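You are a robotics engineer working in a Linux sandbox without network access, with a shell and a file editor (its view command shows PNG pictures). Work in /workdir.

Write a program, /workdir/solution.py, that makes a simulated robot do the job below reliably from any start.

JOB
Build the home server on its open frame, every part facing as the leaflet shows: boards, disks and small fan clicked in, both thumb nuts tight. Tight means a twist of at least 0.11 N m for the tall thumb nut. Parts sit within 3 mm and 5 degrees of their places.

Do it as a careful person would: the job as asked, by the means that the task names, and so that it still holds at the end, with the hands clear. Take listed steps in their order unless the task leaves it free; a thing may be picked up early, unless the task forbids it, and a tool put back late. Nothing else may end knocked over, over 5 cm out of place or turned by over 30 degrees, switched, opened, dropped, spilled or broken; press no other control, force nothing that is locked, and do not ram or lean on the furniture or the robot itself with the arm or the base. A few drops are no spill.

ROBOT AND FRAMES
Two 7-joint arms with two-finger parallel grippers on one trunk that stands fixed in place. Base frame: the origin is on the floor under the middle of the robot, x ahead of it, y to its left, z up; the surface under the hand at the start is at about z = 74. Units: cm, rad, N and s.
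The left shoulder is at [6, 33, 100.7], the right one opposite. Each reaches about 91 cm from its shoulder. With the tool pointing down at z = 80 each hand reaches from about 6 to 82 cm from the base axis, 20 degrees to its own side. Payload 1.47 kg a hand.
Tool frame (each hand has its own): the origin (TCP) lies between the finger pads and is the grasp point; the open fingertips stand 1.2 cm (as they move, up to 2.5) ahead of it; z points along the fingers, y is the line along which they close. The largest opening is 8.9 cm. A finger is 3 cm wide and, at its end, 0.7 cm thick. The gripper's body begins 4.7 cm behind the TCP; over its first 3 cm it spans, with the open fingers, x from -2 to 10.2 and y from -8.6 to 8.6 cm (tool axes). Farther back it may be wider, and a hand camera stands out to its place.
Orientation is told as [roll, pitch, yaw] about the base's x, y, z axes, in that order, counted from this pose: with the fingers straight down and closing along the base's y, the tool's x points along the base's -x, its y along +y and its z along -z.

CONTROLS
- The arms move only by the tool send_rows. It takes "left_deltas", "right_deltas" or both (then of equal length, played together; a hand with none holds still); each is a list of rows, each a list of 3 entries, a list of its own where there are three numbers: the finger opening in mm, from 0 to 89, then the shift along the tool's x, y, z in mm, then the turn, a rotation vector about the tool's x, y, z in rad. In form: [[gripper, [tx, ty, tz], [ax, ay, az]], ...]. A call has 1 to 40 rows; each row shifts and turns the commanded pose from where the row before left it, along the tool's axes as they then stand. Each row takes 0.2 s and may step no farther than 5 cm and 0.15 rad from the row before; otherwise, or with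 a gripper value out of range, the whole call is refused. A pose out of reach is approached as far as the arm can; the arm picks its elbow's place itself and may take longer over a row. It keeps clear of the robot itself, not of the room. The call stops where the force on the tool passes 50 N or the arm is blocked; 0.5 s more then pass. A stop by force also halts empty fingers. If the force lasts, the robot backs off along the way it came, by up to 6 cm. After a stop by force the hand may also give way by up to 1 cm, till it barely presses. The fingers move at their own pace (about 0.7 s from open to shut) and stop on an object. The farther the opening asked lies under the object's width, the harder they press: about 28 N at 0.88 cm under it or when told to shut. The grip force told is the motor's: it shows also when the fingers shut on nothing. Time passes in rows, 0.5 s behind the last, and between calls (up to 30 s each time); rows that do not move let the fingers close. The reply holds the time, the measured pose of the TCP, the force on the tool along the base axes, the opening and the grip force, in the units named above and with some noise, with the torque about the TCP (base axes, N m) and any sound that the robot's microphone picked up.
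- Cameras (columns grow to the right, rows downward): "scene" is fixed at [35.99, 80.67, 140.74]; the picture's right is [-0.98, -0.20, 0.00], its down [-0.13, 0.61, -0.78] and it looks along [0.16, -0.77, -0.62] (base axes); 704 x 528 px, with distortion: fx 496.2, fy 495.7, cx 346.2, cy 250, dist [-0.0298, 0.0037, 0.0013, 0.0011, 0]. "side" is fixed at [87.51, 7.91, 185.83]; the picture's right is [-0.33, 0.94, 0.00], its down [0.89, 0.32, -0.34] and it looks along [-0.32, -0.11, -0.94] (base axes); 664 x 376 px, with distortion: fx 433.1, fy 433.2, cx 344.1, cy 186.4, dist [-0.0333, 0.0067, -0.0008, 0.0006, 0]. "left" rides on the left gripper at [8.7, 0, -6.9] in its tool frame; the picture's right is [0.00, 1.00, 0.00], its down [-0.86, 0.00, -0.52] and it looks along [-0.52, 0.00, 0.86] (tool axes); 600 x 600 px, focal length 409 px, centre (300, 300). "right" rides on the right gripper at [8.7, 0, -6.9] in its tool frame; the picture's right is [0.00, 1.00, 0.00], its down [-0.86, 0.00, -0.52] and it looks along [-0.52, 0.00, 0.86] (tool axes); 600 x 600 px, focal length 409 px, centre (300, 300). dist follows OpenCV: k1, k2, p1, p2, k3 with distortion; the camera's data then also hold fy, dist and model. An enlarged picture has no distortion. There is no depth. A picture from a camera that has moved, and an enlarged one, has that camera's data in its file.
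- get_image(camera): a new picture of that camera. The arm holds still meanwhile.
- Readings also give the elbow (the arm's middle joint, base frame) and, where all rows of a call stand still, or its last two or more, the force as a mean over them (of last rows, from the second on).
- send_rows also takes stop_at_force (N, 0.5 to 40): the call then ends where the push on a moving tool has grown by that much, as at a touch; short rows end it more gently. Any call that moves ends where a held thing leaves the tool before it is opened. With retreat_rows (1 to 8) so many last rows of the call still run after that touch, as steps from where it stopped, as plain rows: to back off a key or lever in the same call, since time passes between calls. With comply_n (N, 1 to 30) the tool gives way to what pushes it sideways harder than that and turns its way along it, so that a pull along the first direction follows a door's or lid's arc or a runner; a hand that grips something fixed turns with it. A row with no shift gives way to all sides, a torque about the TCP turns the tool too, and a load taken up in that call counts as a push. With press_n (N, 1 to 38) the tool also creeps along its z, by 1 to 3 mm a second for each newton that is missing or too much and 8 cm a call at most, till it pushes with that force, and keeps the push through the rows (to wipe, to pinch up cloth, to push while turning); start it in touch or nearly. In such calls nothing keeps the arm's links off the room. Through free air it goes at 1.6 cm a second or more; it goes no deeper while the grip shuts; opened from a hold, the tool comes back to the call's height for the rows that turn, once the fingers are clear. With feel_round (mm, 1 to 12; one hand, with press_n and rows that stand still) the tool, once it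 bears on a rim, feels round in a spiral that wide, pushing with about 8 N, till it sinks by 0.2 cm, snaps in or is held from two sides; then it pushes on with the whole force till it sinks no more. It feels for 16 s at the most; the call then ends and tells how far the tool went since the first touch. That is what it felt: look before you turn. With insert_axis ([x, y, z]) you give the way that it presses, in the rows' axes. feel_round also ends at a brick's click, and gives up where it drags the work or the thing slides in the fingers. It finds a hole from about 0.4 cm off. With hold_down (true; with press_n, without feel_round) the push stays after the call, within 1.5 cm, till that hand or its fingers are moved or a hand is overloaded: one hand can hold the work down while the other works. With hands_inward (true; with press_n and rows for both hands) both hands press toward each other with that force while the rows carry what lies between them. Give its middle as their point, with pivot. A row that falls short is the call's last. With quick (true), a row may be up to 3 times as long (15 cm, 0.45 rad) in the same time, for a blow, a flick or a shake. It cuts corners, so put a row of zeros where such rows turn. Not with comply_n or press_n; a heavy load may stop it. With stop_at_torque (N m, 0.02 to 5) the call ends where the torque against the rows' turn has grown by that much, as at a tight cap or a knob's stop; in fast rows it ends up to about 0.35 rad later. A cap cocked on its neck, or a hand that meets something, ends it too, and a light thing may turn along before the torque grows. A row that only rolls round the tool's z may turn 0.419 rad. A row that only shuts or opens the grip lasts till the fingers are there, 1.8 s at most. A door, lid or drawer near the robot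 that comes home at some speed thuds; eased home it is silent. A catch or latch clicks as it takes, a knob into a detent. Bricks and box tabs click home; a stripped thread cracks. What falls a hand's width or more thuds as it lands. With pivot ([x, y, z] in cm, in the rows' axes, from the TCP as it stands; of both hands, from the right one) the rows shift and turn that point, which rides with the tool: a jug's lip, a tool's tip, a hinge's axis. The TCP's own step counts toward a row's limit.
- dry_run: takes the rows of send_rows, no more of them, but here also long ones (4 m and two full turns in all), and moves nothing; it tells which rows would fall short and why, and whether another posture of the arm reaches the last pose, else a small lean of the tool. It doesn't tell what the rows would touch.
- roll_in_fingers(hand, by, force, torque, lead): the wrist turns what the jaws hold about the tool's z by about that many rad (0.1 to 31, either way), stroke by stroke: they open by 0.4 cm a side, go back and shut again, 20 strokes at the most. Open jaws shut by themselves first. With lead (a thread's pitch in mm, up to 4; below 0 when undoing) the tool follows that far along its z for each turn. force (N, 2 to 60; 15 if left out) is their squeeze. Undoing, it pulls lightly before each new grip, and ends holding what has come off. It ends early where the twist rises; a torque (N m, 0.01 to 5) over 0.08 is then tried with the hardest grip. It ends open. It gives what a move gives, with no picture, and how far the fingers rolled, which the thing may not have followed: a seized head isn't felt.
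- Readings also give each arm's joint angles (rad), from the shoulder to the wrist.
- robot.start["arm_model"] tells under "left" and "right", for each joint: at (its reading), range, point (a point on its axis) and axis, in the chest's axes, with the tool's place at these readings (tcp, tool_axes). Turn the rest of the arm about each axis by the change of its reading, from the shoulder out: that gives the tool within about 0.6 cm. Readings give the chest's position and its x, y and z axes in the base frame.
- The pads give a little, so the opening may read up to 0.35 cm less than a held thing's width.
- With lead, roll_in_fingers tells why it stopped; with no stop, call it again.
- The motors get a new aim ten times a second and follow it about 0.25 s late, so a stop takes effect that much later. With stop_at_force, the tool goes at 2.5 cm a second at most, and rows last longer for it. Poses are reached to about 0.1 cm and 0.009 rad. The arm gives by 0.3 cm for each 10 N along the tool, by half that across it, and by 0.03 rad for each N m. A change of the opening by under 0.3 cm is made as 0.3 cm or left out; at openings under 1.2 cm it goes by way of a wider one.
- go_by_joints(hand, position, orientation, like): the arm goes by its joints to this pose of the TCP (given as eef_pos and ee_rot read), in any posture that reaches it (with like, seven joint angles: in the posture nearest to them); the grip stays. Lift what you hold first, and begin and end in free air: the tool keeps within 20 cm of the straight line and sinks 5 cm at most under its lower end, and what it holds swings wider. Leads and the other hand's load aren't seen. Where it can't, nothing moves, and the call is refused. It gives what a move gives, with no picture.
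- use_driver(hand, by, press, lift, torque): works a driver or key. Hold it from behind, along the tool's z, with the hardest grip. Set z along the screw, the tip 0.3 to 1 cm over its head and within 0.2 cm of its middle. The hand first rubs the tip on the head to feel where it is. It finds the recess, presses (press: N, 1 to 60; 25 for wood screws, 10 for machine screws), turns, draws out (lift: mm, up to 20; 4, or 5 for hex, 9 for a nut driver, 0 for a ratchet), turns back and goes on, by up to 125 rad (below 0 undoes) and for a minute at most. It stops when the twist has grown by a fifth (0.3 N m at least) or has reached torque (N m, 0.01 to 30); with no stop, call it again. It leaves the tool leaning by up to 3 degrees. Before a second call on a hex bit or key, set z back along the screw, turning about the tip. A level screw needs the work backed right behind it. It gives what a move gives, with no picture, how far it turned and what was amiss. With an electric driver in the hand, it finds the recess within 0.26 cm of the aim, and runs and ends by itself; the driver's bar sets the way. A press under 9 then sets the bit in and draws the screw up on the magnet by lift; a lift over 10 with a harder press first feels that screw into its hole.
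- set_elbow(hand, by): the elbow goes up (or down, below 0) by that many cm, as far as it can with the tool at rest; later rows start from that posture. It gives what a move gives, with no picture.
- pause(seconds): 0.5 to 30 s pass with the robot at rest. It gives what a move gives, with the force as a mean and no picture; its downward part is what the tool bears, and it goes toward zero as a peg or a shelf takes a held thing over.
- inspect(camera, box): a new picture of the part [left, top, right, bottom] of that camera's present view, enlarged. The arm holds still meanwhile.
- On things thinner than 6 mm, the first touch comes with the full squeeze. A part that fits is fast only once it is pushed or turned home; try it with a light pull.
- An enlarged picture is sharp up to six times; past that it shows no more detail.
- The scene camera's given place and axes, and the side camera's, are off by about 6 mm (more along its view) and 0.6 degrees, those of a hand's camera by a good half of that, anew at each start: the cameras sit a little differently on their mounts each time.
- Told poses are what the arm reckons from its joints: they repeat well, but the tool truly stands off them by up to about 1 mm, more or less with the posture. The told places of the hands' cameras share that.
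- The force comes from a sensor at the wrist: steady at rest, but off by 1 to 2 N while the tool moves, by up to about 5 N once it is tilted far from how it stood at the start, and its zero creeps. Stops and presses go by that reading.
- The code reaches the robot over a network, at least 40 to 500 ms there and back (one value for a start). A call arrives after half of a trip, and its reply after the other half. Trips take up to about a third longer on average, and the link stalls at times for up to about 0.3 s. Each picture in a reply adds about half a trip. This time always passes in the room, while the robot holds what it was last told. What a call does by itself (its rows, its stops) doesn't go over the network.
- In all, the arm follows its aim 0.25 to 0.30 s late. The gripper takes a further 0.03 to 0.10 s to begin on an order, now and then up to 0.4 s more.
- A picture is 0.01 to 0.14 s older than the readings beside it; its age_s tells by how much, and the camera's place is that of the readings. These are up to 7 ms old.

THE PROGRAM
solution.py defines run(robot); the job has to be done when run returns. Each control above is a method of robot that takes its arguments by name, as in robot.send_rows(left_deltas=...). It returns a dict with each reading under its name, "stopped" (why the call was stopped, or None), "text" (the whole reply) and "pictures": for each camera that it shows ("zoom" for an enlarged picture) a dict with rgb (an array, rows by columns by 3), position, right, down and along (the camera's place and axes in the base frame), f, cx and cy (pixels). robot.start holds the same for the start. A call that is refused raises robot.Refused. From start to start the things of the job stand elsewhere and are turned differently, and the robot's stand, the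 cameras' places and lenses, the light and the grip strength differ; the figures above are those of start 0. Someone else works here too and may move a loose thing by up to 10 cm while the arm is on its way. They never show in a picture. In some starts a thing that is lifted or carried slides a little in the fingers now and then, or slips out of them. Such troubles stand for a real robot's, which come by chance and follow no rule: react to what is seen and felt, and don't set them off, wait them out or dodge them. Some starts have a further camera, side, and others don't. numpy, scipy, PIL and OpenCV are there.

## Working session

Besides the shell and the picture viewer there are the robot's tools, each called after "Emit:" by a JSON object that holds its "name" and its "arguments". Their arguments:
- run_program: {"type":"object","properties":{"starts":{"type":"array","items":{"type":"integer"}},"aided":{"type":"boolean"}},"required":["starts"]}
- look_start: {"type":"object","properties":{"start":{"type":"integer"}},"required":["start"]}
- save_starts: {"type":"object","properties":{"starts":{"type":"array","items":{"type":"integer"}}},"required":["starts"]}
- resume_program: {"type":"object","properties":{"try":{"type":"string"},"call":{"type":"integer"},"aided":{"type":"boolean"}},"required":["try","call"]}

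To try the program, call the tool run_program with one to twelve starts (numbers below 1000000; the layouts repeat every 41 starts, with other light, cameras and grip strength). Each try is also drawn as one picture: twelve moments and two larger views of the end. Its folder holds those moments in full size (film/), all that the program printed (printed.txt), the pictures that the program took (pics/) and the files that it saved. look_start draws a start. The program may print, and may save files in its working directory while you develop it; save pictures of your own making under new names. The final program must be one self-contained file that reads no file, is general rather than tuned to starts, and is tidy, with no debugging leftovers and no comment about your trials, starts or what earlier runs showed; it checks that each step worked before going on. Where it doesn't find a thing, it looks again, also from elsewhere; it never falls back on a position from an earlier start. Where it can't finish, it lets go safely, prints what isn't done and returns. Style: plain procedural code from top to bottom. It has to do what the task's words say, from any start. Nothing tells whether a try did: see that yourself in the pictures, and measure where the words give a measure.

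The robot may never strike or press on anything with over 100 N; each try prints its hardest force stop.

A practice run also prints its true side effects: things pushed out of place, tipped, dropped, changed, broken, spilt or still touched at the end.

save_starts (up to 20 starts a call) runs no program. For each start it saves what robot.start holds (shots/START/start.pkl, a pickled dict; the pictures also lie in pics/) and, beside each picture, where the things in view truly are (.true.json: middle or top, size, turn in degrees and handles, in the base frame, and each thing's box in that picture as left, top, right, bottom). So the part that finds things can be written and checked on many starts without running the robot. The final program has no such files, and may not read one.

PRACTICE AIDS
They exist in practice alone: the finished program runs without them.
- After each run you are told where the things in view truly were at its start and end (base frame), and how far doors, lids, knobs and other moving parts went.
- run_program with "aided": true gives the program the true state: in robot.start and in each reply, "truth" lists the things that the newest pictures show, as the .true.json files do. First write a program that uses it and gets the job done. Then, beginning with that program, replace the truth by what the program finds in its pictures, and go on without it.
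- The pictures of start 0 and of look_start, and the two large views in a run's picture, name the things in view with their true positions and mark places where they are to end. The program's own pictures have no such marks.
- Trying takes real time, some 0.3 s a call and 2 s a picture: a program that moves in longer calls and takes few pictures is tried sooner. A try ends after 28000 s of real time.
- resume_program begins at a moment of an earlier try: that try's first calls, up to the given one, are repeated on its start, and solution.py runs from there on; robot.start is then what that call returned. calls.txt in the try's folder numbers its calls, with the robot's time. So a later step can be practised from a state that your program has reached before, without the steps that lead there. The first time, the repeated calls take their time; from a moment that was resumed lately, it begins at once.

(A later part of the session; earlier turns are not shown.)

```bash
cd /workdir && for s in 16 20 5; do echo == $s; awk '/plan memory/{p=1} p{print} /TROUBLE memory/{exit}' runs/014_start$s/log.txt | tail -22 | grep -vE "pressed (12|22|30)" | cut -c1-130; done
```

```text
== 16
134 262 pressed 38 (0.11 0.40 0.05 | 0.6 -0.4 0.3) [-1.8  0.  36.7] 0
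135 263 pressed 38 (0.11 0.26 0.04 | 0.1 -0.2 0.3) [-1.8 -2.1 37.8] 1
136 266 CHECKPOINT
136 266 plan memory 1.7 ('right', array([ 0., -0., -1.]), array([0.  , 0.  , 4.95]), 0.7, array([65.64, -2.99, 75.86]))
140 272 see memory 1.0 32 1 [ 52.92 -27.34  76.3 ] yaw 91.0 tilt 0.0 moved (0.00 -0.04 0.00 | 0.0 -0.0 -0.0)
143 279 grip memory 0.7 0.72
144 279 in hand memory 1.0 15 (0.02 -0.00 0.00 | 0.0 0.0 -0.0) 0.72
149 288 in hand memory 1.0 18 (0.04 -0.00 -0.00 | 0.0 0.0 -0.0) 0.68
149 288 server 0.92 786 (-0.01 -0.02 -0.00 | -0.0 -0.0 0.0)
151 291 in hand memory 1.0 18 (0.00 -0.00 -0.00 | 0.0 -0.0 0.0) 0.68
151 291 server 0.84 623 (-0.00 0.01 -0.00 | -0.0 0.0 0.0)
154 297 touch (-0.00 0.03 0.18 | 0.1 -0.2 -0.1) [0.2 0.  0.3] 0
155 298 pushed (-0.03 0.05 0.16 | 0.2 -0.1 -0.2) [-4.2 -2.1 10.6] 0
163 311 tip (-0.01 0.07 0.18 | 0.1 0.1 -0.2) [-0.1 -0.6  0.2] [-0.  0. -1.]
167 317 pressed 38 (0.03 0.42 0.07 | 0.5 -0.5 -0.1) [-2.3 -0.3 36.6] 0
168 318 pressed 38 (0.03 0.39 0.06 | 0.2 -0.4 -0.1) [-1.  -0.9 37.7] 0
169 320 SHOVED (0.05 0.46 0.10 | 0.3 -0.2 0.0) [-1.7 -0.5  2.8] 0
170 323 TROUBLE memory the memory did not click
== 20
172 326 plan memory 0.1 ('left', array([ 0., -0., -1.]), array([0.  , 0.  , 4.47]), 0.7, array([62.06, -0.84, 75.86]))
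174 330 see memory 0.84 51 1 [ 42.51 -25.35  76.3 ] yaw -96.9 tilt 0.0 moved (0.07 0.00 0.00 | 0.0 0.0 -0.2)
177 336 grip memory 0.7 0.68
178 336 in hand memory 0.79 24 (-0.01 -0.02 -0.01 | 0.0 -0.1 -0.1) 0.68
183 345 in hand memory 0.95 21 (0.03 -0.00 -0.00 | -0.0 -0.1 0.0) 0.68
183 345 server 0.9 765 (-0.04 0.04 0.00 | 0.0 0.0 -0.1)
185 347 in hand memory 0.95 21 (0.00 -0.01 -0.00 | 0.0 -0.1 -0.0) 0.68
185 347 server 0.86 616 (-0.00 0.01 0.00 | 0.0 0.0 -0.0)
186 351 touch (-0.00 0.02 0.16 | 0.4 -0.4 -0.1) [-0.2 -0.3 -0.1] 0
187 352 pushed (-0.03 0.01 0.15 | 0.1 -0.2 0.0) [-0.9  0.8  7.7] 0
194 362 tip (0.02 -0.04 0.20 | -0.0 0.1 0.1) [-0.1  0.   0.3] [ 0. -0. -1.]
198 368 pressed 38 (0.08 -0.47 0.08 | -0.9 -0.3 -0.1) [-0.8 -0.6  2.2] 0
199 369 pressed 38 (0.34 -1.20 0.37 | -2.1 -0.8 -0.3) [-1.1 -0.6 -1.7] 0
200 373 SHOVED (0.30 -1.09 -1.73 | -1.7 -0.8 -0.3) [ 0.  -0.4 -0.7] 0
201 376 TROUBLE memory the memory did not click
== 5
120 264 tip (0.03 0.01 0.16 | -0.0 -0.1 0.0) [ 0.2 -0.1  0.7] [-0.  0. -1.]
123 271 CHECKPOINT
123 271 plan memory 1.7 ('left', array([ 0., -0., -1.]), array([0.  , 0.  , 4.95]), 0.7, array([49.85,  1.82, 75.86]))
126 277 see memory 1.0 32 1 [ 35.73 -17.06  76.3 ] yaw -87.8 tilt 0.0 moved (-0.00 0.03 0.00 | -0.0 0.0 0.1)
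131 286 grip memory 0.7 0.72
132 286 in hand memory 0.9 20 (0.07 0.06 0.01 | -0.1 0.1 0.4) 0.72
135 292 in hand memory 0.9 21 (0.07 0.01 0.00 | -0.0 0.0 -0.0) 0.72
135 292 server 0.94 806 (-0.13 0.11 -0.00 | -0.0 -0.0 -0.0)
137 295 in hand memory 0.86 21 (0.01 0.00 -0.00 | -0.0 0.0 -0.0) 0.67
137 295 server 0.9 666 (-0.01 -0.01 -0.00 | -0.0 0.0 0.1)
138 299 touch (0.01 0.02 0.17 | 0.3 0.2 -0.2) [0.1 0.3 0.6] 0
139 301 pushed (0.02 0.03 0.15 | -0.2 0.4 -0.3) [-1.9  0.6  8.3] 0
145 312 tip (0.06 -0.08 0.18 | 0.3 -0.1 0.0) [0.1 0.1 0.8] [-0.  0. -1.]
149 318 pressed 38 (0.07 -0.67 0.04 | -0.8 -0.2 -0.1) [-1.9 -1.3 37.3] 0
150 320 pressed 38 (0.07 -0.65 0.03 | -0.8 -0.2 -0.1) [-0.8 -0.6 38.3] 0
151 322 SHOVED (0.14 -0.78 0.12 | -0.9 -0.2 -0.1) [-0.6 -0.8  3.4] 0
152 324 TROUBLE memory the memory did not click
```

```bash
cd /workdir && ls && ls src dev && wc -l src/* && ls runs | tail -30
```

```text
dev
pics
runs
shots
solution.py
src
start0
view
dev:
aid.py
base.py
build.py
e1.py
e2.py
ed.py
f1.py
fake.py
lib.py
load.py
mm.py
mont.py
p1.py
p2.py
p3.py
r1.py
refine.py
spy.py
t1.py
t10.py
t11.py
t2.py
t20.py
t3.py
t4.py
t5.py
t6.py
t7.py
t8.py
t9.py
tab.py
tri.py
x1.py
x2.py

src:
10_geometry.py
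20_models.py
30_fit.py
35_search.py
40_kinematics.py
45_clearance.py
50_motion.py
55_looking.py
60_grips.py
65_planning.py
70_seats.py
80_survey.py
85_handling.py
87_fitting.py
90_run.py
   71 src/10_geometry.py
  213 src/20_models.py
  155 src/30_fit.py
  136 src/35_search.py
   67 src/40_kinematics.py
   33 src/45_clearance.py
  183 src/50_motion.py
   71 src/55_looking.py
  119 src/60_grips.py
  156 src/65_planning.py
   40 src/70_seats.py
  171 src/80_survey.py
  154 src/85_handling.py
  151 src/87_fitting.py
   93 src/90_run.py
 1813 total
009_start1
009_start2
009_start20
010_start1
010_start2
010_start9
011_start0
011_start10
011_start13
011_start22
011_start24
011_start8
012_start1
012_start20
012_start26
013_start1
013_start26
013_start7
014_start0
014_start10
014_start13
014_start16
014_start2
014_start20
014_start26
014_start3
014_start4
014_start5
014_start7
014_start8
```

```bash
cd /workdir && cat src/87_fitting.py src/90_run.py
```

```text
# ---------------------------------------------------------------- fitting a part in

NUT_TORQUE = 0.16
UPRIGHT_REACH = 70.0


def look_at_server(job, view, seat):
    frame = job['frame']
    before = frame['T']
    share = fit(frame, [view], job['things'], [0.3, 0.3, 1e-4, 1e-5, 1e-5, 0.02], before @ seat, (0.6, 0.3, 0.15, 0.1))
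    note('server', round(share, 2), frame['seen'], told_change(before @ seat, frame['T'] @ seat)) #D
    if share < SEEN:
        put_at(frame, before)
        if frame['seen'] >= 30:
            raise Trouble('the frame is not where it was')


def look_at_seat(job, hand, seat):
    """Finds the held part and the server in the same picture."""
    item = job[hand]['held']
    view = picture(job, hand, np.vstack([corners_of(item), apply(job['frame']['T'] @ seat, corners(item['shape']))]), 4.0)
    look_in_hand(job, hand, view)
    snap(job, 'seat ' + item['kind'], view, [item] + group_of(job['frame'])) #D
    look_at_server(job, view, seat)


def press(job, hand, force, **options):
    """Pushes straight down with this force."""
    here = tool(job, hand)
    return play(job, hand, [here] * 4, press_n=force, insert_axis=list(-here[2, :3]), **options)


def lower_in(job, hand, step, seat):
    """Lines the held part up over its seat and lowers it into it, feeling for the way in if it meets a rim."""
    item, frame, slide = job[hand]['held'], job['frame'], step['slide']

    def over(height):
        return raised(frame['T'] @ seat, height) @ inverse(job[hand]['in hand'])

    def height():
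        return (middle_of(item) - apply(frame['T'] @ seat, item['shape']['middle']))[2]

    def told(name): note(name, told_change(np.eye(4), inverse(frame['T'] @ seat) @ item['T']), force_on(job, hand), job['clicks']) #D
    bring(job, hand, raised(frame['T'] @ seat, slide + 3.0))
    for _ in range(3):
        look_at_seat(job, hand, seat)
        move(job, hand, over(slide + 2.0), over(slide + 0.5), step=0.5, stop_at_force=6)
        look_at_seat(job, hand, seat)
        trim(job, hand, over(slide + 0.5))
        move(job, hand, over(-0.6), step=0.12, stop_at_force=5)
        told('touch') #D
        if height() > max(step['rim'], slide - 0.3) or item['kind'] == 'processor' and height() > step['rim']:
            press(job, hand, 8, feel_round=4)
            told('felt') #D
        for _ in range(0 if item['kind'] == 'nut' else 4):
            before = height()
            press(job, hand, 10, comply_n=2)
            told('pushed') #D
            if before - height() < 0.1 or job['clicks']:
                break
        if height() < step['rim'] + 0.08 or job['clicks']:
            return
        move(job, hand, raised(tool(job, hand), slide + 1.0), over(slide + 3.0), step=0.6)
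    raise Trouble('the %s does not go into its place' % item['kind'])


def pressing_pose(job, hand, item, point):
    """The tool pose in which the shut fingers bear on this point of a part."""
    poses, axes = [], item['T'][:3, :3]
    for way, lean in itertools.product([1, -1], np.radians([0, -15, 15, -30, 30, -45, 45])):
        for closing in way * axes.T[[1] if item['kind'] == 'board' else [0, 1]]:
            T = tool_at_tip(apply(item['T'], point), closing, -axes[:, 2], lean, 0)
            edge = np.sign(lean) * FINGER_HALF * np.cos(lean) * (1 - abs(lean) / 0.78) * np.cross(closing, -axes[:, 2])
            poses.append(shift(*edge) @ T)
    poses = np.array(poses)
    costs = pose_costs(job, hand, raised(poses, 0.1), np.zeros(len(poses)), without(job['things'], item))
    costs += [0.3 * difference(T, tool(job, hand))[1] for T in poses]
    if not np.isfinite(costs.min()):
        raise Trouble('the %s cannot be pressed' % item['kind'])
    return poses[costs.argmin()]


def click_in(job, hand, item, point):
    """Presses a part with the shut fingers, harder and harder, till it is heard to click."""
    goal = pressing_pose(job, hand, item, point)
    set_fingers(job, hand, 0)
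    go(job, hand, raised(goal, 2.5))
    move(job, hand, raised(goal, 0.9), step=0.5, stop_at_force=5)
    trim(job, hand, raised(goal, 0.9))
    move(job, hand, raised(goal, -0.5), step=0.15, stop_at_force=4)
    note('tip', told_change(goal, tool(job, hand)), force_on(job, hand), goal[:3, 2]) #D
    if not -0.4 < (tool(job, hand) - goal)[2, 3] < 0.55:
        raise Trouble('the %s does not sit as it should' % item['kind'])
    for force in (12, 22, 30, 38, 38):
        if not job['clicks']:
            press(job, hand, force, comply_n=2)
            note('pressed', force, told_change(goal, tool(job, hand)), force_on(job, hand), job['clicks']) #D
    if not job['clicks']:
        move(job, hand, raised(tool(job, hand), -1.8), step=0.1, stop_at_force=7)
        note('SHOVED', told_change(goal, tool(job, hand)), force_on(job, hand), job['clicks']) #D
    withdraw(job, hand)
    if not job['clicks']:
        raise Trouble('the %s did not click' % item['kind'])


def screw_down(job, hand):
    """Turns the held nut till it is tight."""
    job[hand]['held'] = None
    for _ in range(3):
        reply = take_in(job, job['robot'].roll_in_fingers(hand=hand, by=25, force=20, torque=NUT_TORQUE, lead=1.0))
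        job[hand]['asked'] = opening_of(job, hand)
        note('rolled', reply.get('fingers rolled'), reply['stopped']) #D
        if reply['stopped']:
            break
    if 'torque' not in str(reply['stopped']):
        raise Trouble('the nut did not come tight')


def check_seat(job, hand, item, step):
    """Looks whether a part that was let go sits in its seat."""
    view = picture(job, hand, corners_of(item), 4.0)
    look_at_server(job, view, step['seat'])
    item['T'] = nearest_goal(job, item, step)
    before = item['T'] #D
    share = fit(item, [view], job['things'], [0.05, 0.05, 0.2, 0.02, 0.02, 0.02], reaches=(0.4, 0.2, 0.1))
    note('SEATED', item['kind'], round(share, 2), item['seen'], told_change(before, item['T'])) #D
    snap(job, 'in ' + item['kind'], view, [item]) #D
    if item['seen'] >= 12 and (share < SEEN or not is_seated(job, item, step)):
        raise Trouble('the %s does not sit as it should' % item['kind'])


def pull_frame(job, point):
    """Slides the frame a little toward the nearer arm, if that cannot reach straight down at this point."""
    frame, toward = job['frame'], (job[nearer_hand(job, point)]['model']['points'][0] - point) * [1, 1, 0]
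    if np.linalg.norm(toward) < UPRIGHT_REACH:
        return
    pull = unit(toward) * min(np.linalg.norm(toward) - UPRIGHT_REACH + 1.0, 4.3)
    legs = cheapest(*[(cost + abs(np.cross(frame['T'][:3, :3] @ grip['T'][:3, 3], unit(pull))[2]), [(hand, grip)])
                      for hand, takes in ways_to_take(job, frame).items() for grip, cost in zip(*takes)])[1]
    for hand, grip in legs:
        note('PULL', hand, pull, grip['T'][:3, 3], grip['T'][:3, 2], grip['width']) #D
        grasp(job, hand, frame, grip)
        job[hand]['held'] = None
        move(job, hand, pose(pull) @ tool(job, hand), step=0.2, stop_at_force=25)
        note('pulled', force_on(job, hand)) #D
        put_at(frame, pose(pull) @ frame['T'])
        open_up(job, hand)
        withdraw(job, hand)
        look_again(job)


# ---------------------------------------------------------------- the job

ATTEMPTS = 6


def fetch(job, item, step):
    """Gets a part into a hand that can fit it in. Returns that hand and the part's pose on the frame."""
    for leg in range(5):
        level_nut(item)
        goals = goals_of(job, step)
        (hand, grip, T), *further = plan(job, item, goals, REGRIP * (1 + leg))
        pick_up(job, hand, item, grip)
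        for taker, grip, goal in further:
            hand_over(job, hand, T, grip)
            hand, T = taker, goal
        if among(T, goals):
            return hand, inverse(job['frame']['T']) @ T
        put_down(job, hand, T)
    raise Trouble('the %s cannot be brought to its place' % item['kind'])


def fit_nut(job, item, step):
    """A nut that stands on its stud already is not lifted off again."""
    pull_frame(job, goals_of(job, step)[0][:3, 3])
    if is_seated(job, item, step, 0.7):
        hand, grip, _ = plan(job, item, goals_of(job, step), np.inf)[0]
        grasp(job, hand, item, grip)
    else:
        hand, seat = fetch(job, item, step)
        lower_in(job, hand, step, seat)
    screw_down(job, hand)
    withdraw(job, hand)
    check_seat(job, hand, item, step)


def fit_part(job, item, step):
    hand, seat = fetch(job, item, step)
    lower_in(job, hand, step, seat)
    open_up(job, hand)
    withdraw(job, hand)
    item['T'] = job['frame']['T'] @ seat
    if not step['point']:
        check_seat(job, hand, item, step)
    elif not job['clicks']:
        click_in(job, hand, item, step['point'])


def mount(job, step):
    """Does one step of the leaflet. After a mishap it frees the hands, finds all things anew and begins again."""
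    kind, job['clicks'] = step['kind'], 0
    item = max((each for each in job['loose'] if each['kind'] == kind), key=lambda each: among(each, job['things']))
    for attempt in range(ATTEMPTS):
        try:
            if attempt:
                free_hands(job)
                if step['point'] and job['clicks']:
                    break
                look_again(job, item, 0.4 * (attempt - 1) * (-1) ** attempt)
            if not among(item, job['things']):
                raise Trouble('the %s is not to be seen' % kind)
            if kind == 'nut':
                fit_nut(job, item, step)
            elif step['point'] or not is_seated(job, item, step):
                fit_part(job, item, step)
            break
        except (Trouble, job['robot'].Refused) as trouble:
            print('Mishap: %s.' % trouble)
            note('TROUBLE', kind, trouble) #D
    else:
        raise Trouble('the %s could not be fitted' % kind)
    item['T'] = nearest_goal(job, item, step)
    job['frame']['mounted'].append(item)
    job['loose'], job['things'] = without(job['loose'], item), without(job['things'], item) + [item]


def run(robot):
    job, steps = begin(robot), leaflet_steps()
    try:
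        take_stock(job)
        while steps:
            mount(job, steps[0])
            steps.pop(0)
    except (Trouble, robot.Refused) as trouble:
        print('Stopped, as %s.' % trouble)
    try:
        free_hands(job)
        for hand in HANDS:
            park(job, hand)
    except (Trouble, robot.Refused) as trouble:
        print('The hands are not clear, as %s.' % trouble)
    print('Not done: %s.' % ', '.join(step['kind'] for step in steps) if steps else 'The server is built.')
```

```bash
cd /workdir && cat src/85_handling.py src/50_motion.py
```

```text
# ---------------------------------------------------------------- picking up and putting down

HELD_FAST, SLID = [0.15, 0.05, 0.03, 0.005, 0.008, 0.008], [0.5, 0.05, 0.6, 0.01, 0.15, 0.01]
SEEN = 0.45


def level_nut(item):
    """Turns a lying nut about its own axis till its y points up, as its grips are laid out that way."""
    if item['kind'] == 'nut' and abs(item['T'][2, 2]) < 0.7:
        item['T'] = item['T'] @ turn(0, 0, -np.arctan2(item['T'][2, 0], item['T'][2, 1]))


def look_closely(job, hand, item, spread):
    """Fits a thing anew from where the hand is."""
    view, before = picture(job, hand, corners_of(item), 2.5), item['T']
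    tries = []
    for x, y in [(0, 0), (0.7, 0), (-0.7, 0), (0, 0.7), (0, -0.7)]:
        put_at(item, shift(x, y, 0) @ before)
        tries.append((fit(item, [view], job['things'], spread) - 0.1 * bool(tries), item['T']))
        if tries[-1][0] > 0.7:
            break
    share, T = max(tries, key=lambda each: each[0])
    put_at(item, T) #D
    note('see', item['kind'], round(share, 2), item['seen'], len(tries), told_pose(item), 'moved', told_change(before, item['T'])) #D
    snap(job, 'see ' + item['kind'], view, [item]) #D
    put_at(item, T if share >= SEEN else before)
    if share < SEEN:
        raise Trouble('the %s is not where it was' % item['kind'])


def look_in_hand(job, hand, view):
    """Finds how the held part sits in the fingers, where it may have slid."""
    item, here = job[hand]['held'], tool(job, hand)
    before, points = item['T'], corners_of(item)
    share = fit(item, [view], job['things'], HELD_FAST, here, (0.4, 0.2, 0.12, 0.1))
    note('in hand', item['kind'], round(share, 2), item['seen'], told_change(inverse(here) @ before, inverse(here) @ item['T']), opening_of(job, hand)) #D
    if item['seen'] >= 12 and (share < 0.6 or np.abs(corners_of(item) - points).max() > 0.3):
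        slid = copy_at(item, before)
        better = fit(slid, [view], without(job['things'], item), SLID, here, (1.2, 0.8, 0.4, 0.2, 0.12, 0.1))
        note('  SLID?', round(better, 2), slid['seen'], told_change(inverse(here) @ before, inverse(here) @ slid['T'])) #D
        if better > share + 0.05:
            item['T'] = slid['T']
    job[hand]['in hand'] = inverse(here) @ item['T']


def trim(job, hand, goal):
    """Takes out what a move has left between the tool and its goal."""
    for _ in range(2):
        distance, angle = difference(tool(job, hand), goal)
        if distance + 6 * angle > 0.09:
            move(job, hand, goal, step=0.5, stop_at_force=8)


def take_hold(job, hand, item, grip, *approach):
    """Brings the open fingers round a part and shuts them, which centres it between the pads."""
    goal, held = item['T'] @ grip['T'], as_held(grip)
    if not move(job, hand, *approach, goal, step=0.4, stop_at_force=6)['stopped']:
        trim(job, hand, goal)
    elif difference(tool(job, hand), goal)[0] < 0.35:
        move(job, hand, raised(tool(job, hand), 0.06))
        put_at(item, raised(item['T'], tool(job, hand)[2, 3] - goal[2, 3]))
    else:
        raise Trouble('the fingers touched something on their way to the %s' % item['kind'])
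    width = set_fingers(job, hand, max(held['width'] - 1.5, 0))
    note('grip', item['kind'], grip['width'], width) #D
    if not held['width'] - 0.45 < width < grip['width'] + 0.3:
        raise Trouble('the fingers did not shut properly on the %s' % item['kind'])
    error = inverse(tool(job, hand)) @ item['T'] @ grip['T']
    in_hand = shift(error[0, 3], 0, error[2, 3]) @ turn(0, rotation_vector(error)[1], 0) @ inverse(held['T'])
    job[hand].update({'held': item, 'in hand': in_hand, 'width': min(width, held['width'] + 0.1)})


def grasp(job, hand, item, grip):
    """Comes down over a resting thing, looks at it and takes hold of it."""
    if not among(item, job['things']):
        raise Trouble('the %s is not to be seen' % item['kind'])
    travel(job, hand, hover_over(item['T'] @ grip['T']))
    look_closely(job, hand, item, [0.7, 0.7, 0.1, 0.015, 0.015, 0.12] if item['uneven'] else [0.7, 0.7, 0.01, 0.006, 0.006, 0.12])
    level_nut(item)
    item['taken from'] = item['T']
    set_fingers(job, hand, loose(grip['width']))
    take_hold(job, hand, item, grip, backed(item['T'] @ grip['T'], 3.5))


def pick_up(job, hand, item, grip):
    grasp(job, hand, item, grip)
    if as_held(grip) is grip:
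        view = picture(job, hand, corners_of(item))
        look_in_hand(job, hand, view)
        snap(job, 'hold ' + item['kind'], view, [item]) #D
    here = tool(job, hand)
    play(job, hand, steps_between(here, raised(here, 2.5), 0.4) + steps_between(raised(here, 2.5), raised(here, 7.0), 1.2))


def bring(job, hand, T):
    """Carries the held part to this pose in free air."""
    travel(job, hand, T @ inverse(job[hand]['in hand']))


def open_up(job, hand):
    job[hand]['held'] = None
    set_fingers(job, hand, loose(job[hand]['width'] + 0.1))


def withdraw(job, hand):
    """Draws the hand back to where it can look at what it has left."""
    here = tool(job, hand)
    play(job, hand, steps_between(here, backed(here, 3.0), 0.6) + steps_between(backed(here, 3.0), hover_over(here), 1.5))


def put_down(job, hand, T):
    item = job[hand]['held']
    bring(job, hand, raised(T, 3.0))
    look_in_hand(job, hand, picture(job, hand, corners_of(item)))
    goal = T @ inverse(job[hand]['in hand'])
    if not move(job, hand, raised(goal, 2.5), raised(goal, 0.6), step=0.5, stop_at_force=5)['stopped']:
        move(job, hand, raised(goal, -1.0), step=0.1, stop_at_force=3)
    note('down', item['kind'], told_change(T, item['T']), force_on(job, hand)) #D
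    open_up(job, hand)
    withdraw(job, hand)
    item.update(T=raised(item['T'], T[2, 3] - item['T'][2, 3]), uneven=False)


def hand_over(job, giver, T, grip):
    """The other hand takes the held part in mid-air, with this grip."""
    item, taker = job[giver]['held'], other_hand(giver)
    bring(job, giver, T)
    look_in_hand(job, giver, picture(job, giver, corners_of(item)))
    go(job, taker, item['T'] @ grip['T'] @ shift(0, 0, -12))
    set_fingers(job, taker, loose(grip['width']))
    for back in (8, 4.5):
        move(job, taker, item['T'] @ grip['T'] @ shift(0, 0, -back), step=0.5, stop_at_force=5)
        look_closely(job, taker, item, [0.3, 0.3, 0.3, 0.03, 0.03, 0.03])
        job[giver]['in hand'] = inverse(tool(job, giver)) @ item['T']
    take_hold(job, taker, item, grip, item['T'] @ grip['T'] @ shift(0, 0, -3.5))
    open_up(job, giver)
    move(job, giver, tool(job, giver) @ shift(0, 0, -10), step=1.0)


def free_hands(job):
    """Draws both hands out of where they are, and puts down what they hold."""
    for hand in sorted(HANDS, key=lambda each: bool(job[each]['held'])):
        item = job[hand]['held']
        if not item and opening_of(job, hand) > job[hand]['asked'] + 0.2:
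            set_fingers(job, hand, loose(opening_of(job, hand)))
        if room_for(job, hand, [tool(job, hand)], obstacles(job, hand))[0] < 2.0:
            withdraw(job, hand)
        if item:
            places = [item['taken from']] + spots(job, item, [UPRIGHT] + RESTS.get(item['kind'], ALL_SIDES[1:]))
            grip = dict(T=inverse(job[hand]['in hand']), width=job[hand]['width'])
            legs = carries(job, item, {hand: ([grip], np.zeros(1))}, places, 3.0 * (np.arange(len(places)) > 0))[1]
            put_down(job, hand, legs[0][2] if legs else places[0])


# ---------------------------------------------------------------- moving the arms

HANDS = ('left', 'right')
OPEN = 8.9
CEILING = TABLE + 10.5


class Trouble(Exception):
    """A step did not go as it should."""


def other_hand(hand):
    return HANDS[hand == 'left']


def tool(job, hand):
    return job[hand]['tool']


def tool_is_at(job, hand, T):
    job[hand]['tool'] = T
    if job[hand]['held']:
        put_at(job[hand]['held'], T @ job[hand]['in hand'])


def joints_of(job, hand):
    return np.array(job['now'][hand + '_joint angles'])


def opening_of(job, hand):
    return job['now'][hand + '_gripper_width']


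def force_on(job, hand):
    return np.array(job['now'][hand + '_wrist_force'])


def hear(job, reply):
    heard = ' '.join(line for line in reply['text'].lower().split('\n') if line.startswith('heard'))
    job['clicks'] += 'snap' in heard or 'click' in heard
    return reply


def take_in(job, reply):
    """Notes a reply's readings and sounds, and moves held things along with the hands."""
    job['now'].update(reply)
    hear(job, reply)
    for hand in HANDS:
        axes = Rotation.from_euler('xyz', reply[hand + '_ee_rot']).as_matrix() @ TOOL_DOWN
        tool_is_at(job, hand, pose(reply[hand + '_eef_pos'], axes))
    for hand in HANDS:
        arm = job[hand]
        if arm['held'] and (opening_of(job, hand) < (arm['width'] + arm['asked']) / 2 or 'left the tool' in str(reply['stopped'])):
            kind, arm['held'] = arm['held']['kind'], None
            raise Trouble('the %s slipped out of the fingers' % kind)
    return reply


def hand_as_thing(job, hand, swell=0.0):
    return thing('hand', tool(job, hand), hand_shape(opening_of(job, hand), swell))


def obstacles(job, hand):
    """All that this hand, with what it holds, must keep clear of."""
    return without(job['things'], job[hand]['held']) + job['bounds'] + [hand_as_thing(job, other_hand(hand))]


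def room_for(job, hand, poses, things):
    """The gap between the things and the hand with its load, for each pose."""
    arm, poses = job[hand], np.asarray(poses)
    gaps = clearance(hand_shape(opening_of(job, hand)), poses, things)
    if arm['held']:
        gaps = np.minimum(gaps, clearance(arm['held']['shape'], poses @ arm['in hand'], things))
    return gaps


def steps_between(start, goal, step):
    distance, angle = difference(start, goal)
    count = int(np.ceil(max(distance / step, angle / min(0.14, 0.04 * step + 0.02), 1e-6)))
    return [blend(start, goal, (k + 1) / count) for k in range(count)]


def play(job, hand, poses, **options):
    """Sends one row for each pose, beginning where the tool is now."""
    before, rows = tool(job, hand), []
    for after in poses:
        change, before = inverse(before) @ after, after
        rows.append([10 * job[hand]['asked'], list(10 * change[:3, 3]), list(rotation_vector(change))])
    for first in range(0, len(rows), 40):
        reply = take_in(job, job['robot'].send_rows(**{hand + '_deltas': rows[first:first + 40]}, **options))
        if reply['stopped']:
            break
    return reply


def move(job, hand, *goals, step=3.0, **options):
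    """Goes straight from goal to goal, by 'step' cm in each row."""
    poses = [tool(job, hand)]
    for goal in goals:
        poses += steps_between(poses[-1], goal, step)
    return play(job, hand, poses[1:], **options)


def set_fingers(job, hand, opening):
    if abs(opening - job[hand]['asked']) > 0.05:
        job[hand]['asked'] = float(np.clip(opening, 0, OPEN))
        play(job, hand, [tool(job, hand)])
    return opening_of(job, hand)


def swing(job, hand, goal, like):
    """Goes by the joints into this posture or, where the robot refuses that, by rows along the same way."""
    angles = Rotation.from_matrix(goal[:3, :3] @ TOOL_DOWN).as_euler('xyz')
    try:
        return take_in(job, job['robot'].go_by_joints(hand=hand, position=list(goal[:3, 3]), orientation=list(angles),
                                                      like=list(like)))
    except job['robot'].Refused:
        return move(job, hand, *forward(job[hand]['model'], np.linspace(joints_of(job, hand), like, 8)[1:-1])[0], goal)


def lifted(job, hand, T, extra):
    """A pose over the given one from which the hand and its load pass over everything on the table."""
    arm = job[hand]
    points = corners(hand_shape(opening_of(job, hand)))
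    if arm['held']:
        points = np.vstack([points, apply(arm['in hand'], corners(arm['held']['shape']))])
    T = raised(T, max(CEILING + extra - apply(T, points)[:, 2].min(), 0))
    inward = unit((arm['model']['points'][0] - T[:3, 3]) * [1, 1, 0])
    options = np.array([shift(*inward * distance) @ T for distance in (0, 1, 2, 3.5, 5, 8, 12, 18, -4, -8)])
    joints, reached = postures(arm['model'], options)
    best = np.argmax(reached & (room_for(job, hand, options, job['bounds']) > 1.5))
    return options[best], joints[best]


def route(job, hand, goal):
    """Poses over the start and over the goal, and postures between them, such that the swing is clear."""
    model, here = job[hand]['model'], tool(job, hand)
    cover = thing('cover', np.eye(4), shape(box('unknown', (job['table'][0] - 5, 200), 200, (0, CEILING - 1.5))))
    for extra in (0, 3, 7, 12, 18):
        (leave, _), (arrive, last) = lifted(job, hand, here, extra), lifted(job, hand, goal, extra)
        first = postures(model, [leave], joints_of(job, hand))[0][0]
        for tuck in (0, 0.3, 0.6):
            share = np.linspace(0, 1, 25)[:, None]
            joints = first + share * (last - first) + tuck * np.sin(np.pi * share) * [0, -1, 0, 0.8, 0, 0.2, 0]
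            if room_for(job, hand, forward(model, joints)[0], obstacles(job, hand) + [cover]).min() > 0.3:
                return leave, joints[[8, 16, 24] if tuck else [12, 24] if abs(last - first)[0] > 1 else [24]], arrive
    raise Trouble('there is no clear way for the %s arm' % hand)


def go(job, hand, goal):
    """Brings the tool to a pose in free air: straight if it is near, else over the things on the table."""
    arm, here = job[hand], tool(job, hand)
    near = np.abs(postures(arm['model'], [goal])[0][0] - joints_of(job, hand)).max() < 0.7
    if near and room_for(job, hand, steps_between(here, goal, 1.0), obstacles(job, hand)).min() > 1.0:
        reply = move(job, hand, goal)
    else:
        leave, joints, arrive = route(job, hand, goal)
        if difference(here, leave)[0] > 0.3:
            move(job, hand, leave)
        for T, like in zip([*forward(arm['model'], joints)[0][:-1], arrive], joints):
            reply = swing(job, hand, T, like)
        if difference(arrive, goal)[0] > 0.3:
            reply = move(job, hand, goal)
    if difference(tool(job, hand), goal)[0] > 1.5:
        raise Trouble('the %s arm did not get through (%s)' % (hand, reply['stopped']))


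def resting_place(job, hand):
    side = 1 if hand == 'left' else -1
    return pose(job[hand]['model']['points'][0] + [25, side * 6, 6], turn(0, 0, np.pi)[:3, :3] @ TOOL_DOWN)


def park(job, hand):
    """Folds an empty arm up, out of the other's way."""
    if not job[hand]['held'] and difference(tool(job, hand), resting_place(job, hand))[0] > 2:
        go(job, hand, resting_place(job, hand))


def travel(job, hand, goal):
    park(job, other_hand(hand))
    go(job, hand, goal)
```

```bash
cd /workdir && cat src/10_geometry.py src/20_models.py src/70_seats.py
```

```text
import itertools

import cv2
import numpy as np
from scipy.spatial.transform import Rotation

# ---------------------------------------------------------------- geometry
# Lengths are in cm. A pose is a 4 x 4 matrix.

TABLE = 74.0
UP = np.array([0.0, 0.0, 1.0])


def unit(v):
    return v / np.maximum(np.linalg.norm(v, axis=-1, keepdims=True), 1e-9)


def pose(position=(0, 0, 0), axes=None):
    T = np.eye(4)
    T[:3, 3] = position
    if axes is not None:
        T[:3, :3] = axes
    return T


def shift(x, y, z):
    return pose((x, y, z))


def turn(x, y, z):
    """The pose that only turns, by this rotation vector."""
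    return pose(axes=cv2.Rodrigues(np.array([x, y, z], float))[0])


def inverse(T):
    return np.linalg.inv(T)


def apply(T, points):
    return np.asarray(points, float) @ T[:3, :3].T + T[:3, 3]


def rotation_vector(T):
    return Rotation.from_matrix(T[:3, :3]).as_rotvec()


def difference(A, B):
    """Distance and angle between two poses."""
    cosine = (np.sum(A[:3, :3] * B[:3, :3]) - 1) / 2
    return np.linalg.norm(A[:3, 3] - B[:3, 3]), np.arccos(np.clip(cosine, -1, 1))


def blend(A, B, share):
    step = turn(*share * rotation_vector(inverse(A) @ B))
    return pose(A[:3, 3] + share * (B[:3, 3] - A[:3, 3]), (A @ step)[:3, :3])


def raised(T, height):
    return shift(0, 0, height) @ T


def backed(T, distance):
    """Tool poses drawn back upward, square to the line along which the fingers close."""
    closing, T = T[..., :3, 1], T.copy()
    T[..., :3, 3] += distance * unit(UP - closing[..., 2:] * closing)
    return T


def wrapped(angle):
    return (angle + np.pi) % (2 * np.pi) - np.pi


# ---------------------------------------------------------------- the shapes of the things
# Each thing is a set of boxes and upright cylinders. Its axes are those that it has in the
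# finished server: x to the right and y to the back in the leaflet's view from above.

# A material's look is told against the table's: red over green, yellow over blue and brightness
# (see opponent), each with its spread.
LOOKS = {
    'table': ((0, 0, -0.04), (0.05, 0.07, 0.22)), 'white': ((0.15, 0.2, 0.2), (0.06, 0.07, 0.1)),
    'black': ((0.14, 0.19, -0.55), (0.09, 0.1, 0.24)), 'green': ((-0.16, 0.2, -0.35), (0.14, 0.1, 0.28)),
    'teal': ((-0.38, -0.16, -0.22), (0.16, 0.12, 0.25)), 'red': ((0.85, 0.6, -0.4), (0.3, 0.2, 0.35)),
    'blue': ((-0.08, -0.38, -0.35), (0.12, 0.2, 0.3)), 'copper': ((0.56, 0.88, -0.38), (0.2, 0.33, 0.35)),
    'yellow': ((0.31, 1.35, -0.04), (0.1, 0.45, 0.22)), 'brass': ((0.29, 0.9, -0.1), (0.12, 0.4, 0.28)),
    'cream': ((0.17, 0.29, 0.17), (0.06, 0.08, 0.15)), 'grey': ((0.13, 0.18, -0.02), (0.06, 0.07, 0.13)),
    'pink': ((0.47, 0.3, 0.1), (0.1, 0.1, 0.2)), 'paper': ((0.17, 0.27, 0.1), (0.07, 0.1, 0.2)),
    'metal': ((0.14, 0.2, 0.08), (0.07, 0.09, 0.27)), 'unknown': ((0, 0, 0), (9, 9, 9)),
}
TABLE_LOOK = np.array([-0.15, -0.18, 2.44])
MATERIALS = list(LOOKS)
METAL, UNKNOWN = MATERIALS.index('metal'), MATERIALS.index('unknown')
COLOURS, COLOUR_SPREADS = np.array(list(LOOKS.values()), np.float32).transpose(1, 0, 2)


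def box(material, x, y, z, bevel=0.0):
    """Each of x, y is a (from, to) range or a half width."""
    x, y = [(-a, a) if np.isscalar(a) else sorted(a) for a in (x, y)]
    return [(MATERIALS.index(material), (x[0], y[0], z[0]), (x[1], y[1], z[1]), False, bevel)]


def cylinder(material, x, y, radius, z):
    return [(MATERIALS.index(material), (x - radius, y - radius, z[0]), (x + radius, y + radius, z[1]), True, 0.0)]


def mark(material, x, y, z):
    """A patch of colour on a face, whose outline is not exact."""
    return box(material, x, y, (z - 0.02, z + 0.01), None)


def guides(x, y, half_x, half_y, z, cheek, wall=0.3):
    """Two U-shaped guides that take the ends of a part; the halves are their outer measures."""
    solids = []
    for end in (-1, 1):
        for side in (-1, 1):
            if half_x > half_y:
                solids += box('black', (x + end * half_x, x + end * (half_x - cheek)),
                              (y + side * half_y, y + side * (half_y - wall)), z)
            else:
                solids += box('black', (x + side * half_x, x + side * (half_x - wall)),
                              (y + end * half_y, y + end * (half_y - cheek)), z)
        if half_x > half_y:
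            solids += box('black', (x + end * half_x, x + end * (half_x - wall)), (y - half_y, y + half_y), z)
        else:
            solids += box('black', (x - half_x, x + half_x), (y + end * half_y, y + end * (half_y - wall)), z)
    return solids


def edge_samples(solids, spacing):
    """Points along all edges: place, direction, both face normals, rounding radius and solid."""
    rows = []
    for index, (material, low, high, is_round, bevel) in enumerate(solids):
        if material == UNKNOWN or bevel is None:
            continue
        low, high = np.array(low, float), np.array(high, float)
        middle, half = (low + high) / 2, (high - low) / 2

        def along(axis):
            reach = half[axis] - bevel - 0.1
            count = int(min(2 * reach / spacing + 1, 24)) if reach > 0 else 0
            return [np.eye(3)[axis] * reach * ((2 * k + 1) / count - 1) for k in range(count)]

        if is_round:
            count = int(np.clip(6.3 * half[0] / spacing, 12, 28))
            for angle in np.arange(count) * 2 * np.pi / count:
                out = np.array([np.cos(angle), np.sin(angle), 0])
                for end in (-UP, UP):
                    rows.append(np.r_[middle + half * (out + end), np.cross(UP, out), out, end, 0, index])
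            for step in along(2):
                for way in (-UP, UP):
                    rows.append(np.r_[middle + step, way, np.zeros(6), half[0], index])
            continue
        for axis in range(3):
            for first in np.eye(3)[(axis + 1) % 3] * [[-1], [1]]:
                for second in np.eye(3)[(axis + 2) % 3] * [[-1], [1]]:
                    corner = middle + (half - bevel) * (first + second)
                    rows += [np.r_[corner + step, np.eye(3)[axis], first, second, bevel, index]
                             for step in along(axis)]
    return np.array(rows)


def shape(solids, spacing=None):
    material, low, high, is_round, _ = [np.array(column) for column in zip(*solids)]
    return dict(material=material, low=low.astype(float), high=high.astype(float), round=is_round,
                middle=(low.min(0) + high.max(0)) / 2, half=(high.max(0) - low.min(0)) / 2,
                edges=edge_samples(solids, spacing) if spacing else None)


BOARD_HOLES = [(-7.8, -7.8), (7.8, -7.8), (-5.0, 7.8), (2.8, 7.8)]
PLATE = 0.8
BOARD_AT = (-5.0, -2.2, 1.6)
STUDS = [(-0.8, -2.1), (-0.8, 6.5)]


def frame_solids():
    solids = box('white', 16.5, 11.25, (0.3, PLATE), 0.1) + box('unknown', 15, 10, (0, 0.3))
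    for x, y in BOARD_HOLES:
        solids += cylinder('brass', x + BOARD_AT[0], y + BOARD_AT[1], 0.4, (PLATE, BOARD_AT[2]))
    for x in (-10.0, 0.0):
        solids += guides(x, 9.3, 4.35, 1.6, (PLATE, 3.4), 1.1)
    for x in (6.0, 8.8):
        solids += guides(x, -2.5, 0.7, 5.35, (PLATE, 3.0), 1.1)
    return solids + guides(13.8, -2.5, 2.4, 7.9, (PLATE, 2.4), 1.5, 0.35)


def board_solids():
    solids = box('green', 8.5, 8.5, (0, 0.16)) + box('metal', (-8.5, -6.1), (-4.45, 6.75), (0.16, 3.35), 0.08)
    solids += box('cream', (-3.1, 1.5), (-0.1, 4.5), (0.16, 0.46))
    for x in (-3.13, 1.53):
        for y in (-0.13, 4.53):
            inward_x, inward_y = np.sign(-0.8 - x), np.sign(2.2 - y)
            solids += box('cream', (x, x + 0.9 * inward_x), (y, y + 0.3 * inward_y), (0.46, 0.86))
            solids += box('cream', (x, x + 0.3 * inward_x), (y, y + 0.9 * inward_y), (0.46, 0.86))
    for x in (4.7, 7.1):
        solids += box('black', (x - 0.4, x + 0.4), (-5.6, 8.0), (0.16, 0.86))
    solids += box('cream', (-4.8, 1.8), (-7.0, -6.2), (0.16, 0.86))
    solids += box('black', (-5.0, 2.5), (-5.0, -3.6), (0.16, 0.56)) + box('black', (4.5, 6.6), (-8.0, -6.6), (0.16, 0.46))
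    for x, y in STUDS:
        solids += cylinder('black', x, y, 0.6, (0.16, 1.7)) + cylinder('metal', x, y, 0.2, (1.7, 3.1))
    return solids + box('unknown', (-5.7, -5.1), (-2.3, 6.0), (0.16, 0.95))


SHAPES = {
    'frame': shape(frame_solids(), 0.35),
    'board': shape(board_solids(), 0.3),
    'processor': shape(box('green', 2.0, 2.0, (0, 0.2)) + box('metal', 1.93, 1.93, (0.2, 0.7), 0.08)
                       + mark('yellow', (-1.8, -1.0), (-1.8, -1.0), 0.7), 0.15),
    'memory': shape(box('red', 0.35, 6.65, (0.6, 3.4), 0.08) + box('brass', 0.08, 6.5, (0, 0.6)), 0.15),
    'cooler': shape(box('copper', 2.75, 2.55, (0.8, 3.2)) + box('metal', 0.8, 5.1, (0.6, 0.78))
                    + box('unknown', 1.8, 1.8, (0, 0.6)) + box('black', (2.55, 2.8), 1.5, (3.2, 3.55))
                    + box('black', (-2.8, -2.55), 1.5, (3.2, 3.55)), 0.15),
    'nut': shape(cylinder('metal', 0, 0, 0.74, (0, 0.2)) + cylinder('metal', 0, 0, 0.45, (0.2, 2.8))
                 + cylinder('metal', 0, 0, 0.82, (2.8, 4.2)), 0.1),
    'small fan': shape(box('black', 2.5, 2.5, (0, 1.4)) + mark('copper', 1.6, 1.6, 1.4)
                       + mark('black', 0.75, 0.75, 1.401), 0.15),
    'card': shape(box('teal', 4.5, 0.08, (0.6, 5.6)) + box('brass', 3.0, 0.1, (0, 0.6))
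                  + box('black', (-1.8, 2.4), 0.62, (2.2, 5.4)) + box('metal', (-4.5, -2.8), 0.75, (2.4, 4.0))
                  + box('metal', (-4.6, -4.5), 0.9, (1.0, 6.6)), 0.15),
    'disk': shape(box('blue', 0.35, 5.0, (0, 7.0), 0.1), 0.2),
    'power supply': shape(box('grey', 2.0, 7.5, (0, 8.15), 0.1) + box('yellow', 1.4, (-6.85, -4.05), (8.15, 8.16)), 0.2),
    'large fan': shape(box('black', 4.0, 1.25, (0, 8.0)), 0.2),
    'leaflet': shape(box('paper', 21.0, (0, 0.3), (0.5, 30.3)), 1.0),
    'leaflet foot': shape(box('paper', 21.0, (0, 0.3), (0.5, 9.0)), 1.0),
    'holder': shape(box('black', 10.0, 7.5, (0, 0.6), 0.12) + box('black', 0.45, 2.8, (0.6, 2.0))
                    + sum((guides(x, 0, 0.7, 7.0, (0.6, 2.4), 1.45) for x in (-8.4, -4.2)), [])
                    + sum((guides(x, 0, 0.7, 5.35, (0.6, 2.4), 1.45) for x in (4.2, 8.4)), []), 0.4),
}
SYMMETRY = {'memory': 2, 'cooler': 2, 'small fan': 4, 'disk': 2, 'large fan': 2, 'nut': 12}


def fingertip(opening):
    """How far the fingertips stand ahead of the TCP: they swing on a parallelogram."""
    return np.sqrt(5.5 ** 2 - (opening / 2 - 0.9) ** 2) - 3.0


def hand_shape(opening, swell=0.0):
    tip, inner = fingertip(opening), opening / 2
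    solids = (box('unknown', 2.7, 5.1, (-8.0, -4.7)) + box('unknown', (-5.7, 3.8), 5.4, (-17.0, -8.0))
              + box('unknown', (7.3, 11.0), 1.6, (-9.8, -6.3)) + box('unknown', (3.8, 7.3), 0.8, (-12.5, -7.8)))
    for side in (-1, 1):
        for width, start, thick, z in [(1.6, 0, 0.7, (tip - 1.0, tip)), (1.6, 0, 1.3, (tip - 4.0, tip - 1.0)),
                                       (1.6, 0.2, 3.2, (tip - 5.4, tip - 4.0)),
                                       (1.2, 0.2, min(5.3, 8.6 - inner), (-8.0, tip - 5.4))]:
            solids += box('unknown', width + swell, (side * (inner + start - swell), side * (inner + thick + swell)),
                          (z[0], z[1] + swell))
    return shape(solids)


def thing(kind, T=np.eye(4), own_shape=None):
    return dict(kind=kind, shape=own_shape or SHAPES[kind], T=T, mounted=[], uneven=kind in ('board', 'card'))


def group_of(item):
    return [item] + item['mounted']


def put_at(item, T):
    """Notes a new pose for a thing and for all that is mounted on it."""
    change = T @ inverse(item['T'])
    for each in item['mounted']:
        each['T'] = change @ each['T']
    item['T'] = T


def copy_at(item, T):
    twin = dict(item, mounted=[dict(each) for each in item['mounted']])
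    put_at(twin, T)
    return twin


def among(item, things):
    return any(item is each for each in things)


def without(things, *some):
    return [each for each in things if not among(each, some)]


def corners_of(item):
    return apply(item['T'], corners(item['shape']))


def middle_of(item):
    return apply(item['T'], item['shape']['middle'])



# ---------------------------------------------------------------- the leaflet's steps

def on_board(x, y, z):
    return tuple(np.add(BOARD_AT, (x, y, z)))


# Each step: the part, its places on the frame, how far it slides in, the height over its place from which on
# it must be caught on a rim, and where to press it till it clicks.
STEPS = [('board', [BOARD_AT], 0.7, 0.45, (1.7, -1.4, 0.16)),
         ('processor', [on_board(-0.8, 2.2, 0.62)], 0.3, 0.14, None),
         ('memory', [on_board(4.7, 1.2, 0.26), on_board(7.1, 1.2, 0.26)], 0.6, 0.42, (0, 0, 3.4)),
         ('cooler', [on_board(-0.8, 2.2, 1.16)], 1.4, 0.45, None),
         ('nut', [on_board(*stud, 1.94) for stud in STUDS], 1.2, 0.75, None),
         ('small fan', [on_board(-0.8, 2.2, 4.36)], 0.4, 0.5, (0, 0, 1.4)),
         ('card', [on_board(-1.5, -6.6, 0.26)], 0.6, 0.4, (0, 0, 5.6)),
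         ('disk', [(6.0, -2.5, PLATE), (8.8, -2.5, PLATE)], 2.2, 0.5, (0, 0, 7.0)),
         ('power supply', [(13.8, -2.5, PLATE)], 1.6, 0.3, None),
         ('large fan', [(-10.0, 9.3, PLATE), (0.0, 9.3, PLATE)], 2.6, 0.3, None)]


def leaflet_steps():
    return [dict(kind=kind, seat=shift(*place), slide=slide, rim=rim, point=point)
            for kind, places, slide, rim, point in STEPS for place in places]


def goals_of(job, step):
    """The poses in which a part sits rightly in its seat."""
    return [job['frame']['T'] @ step['seat'] @ spin for spin in variants(step['kind'])]


def nearest_goal(job, item, step):
    return min(goals_of(job, step), key=lambda T: difference(item['T'], T)[1])


def is_seated(job, item, step, slack=0.33):
    goal = nearest_goal(job, item, step)
    angle = np.arccos(min(item['T'][2, 2], 1)) if item['kind'] == 'nut' else difference(item['T'], goal)[1]
    return np.linalg.norm(middle_of(item) - apply(goal, item['shape']['middle'])) < slack and angle < slack / 4
```

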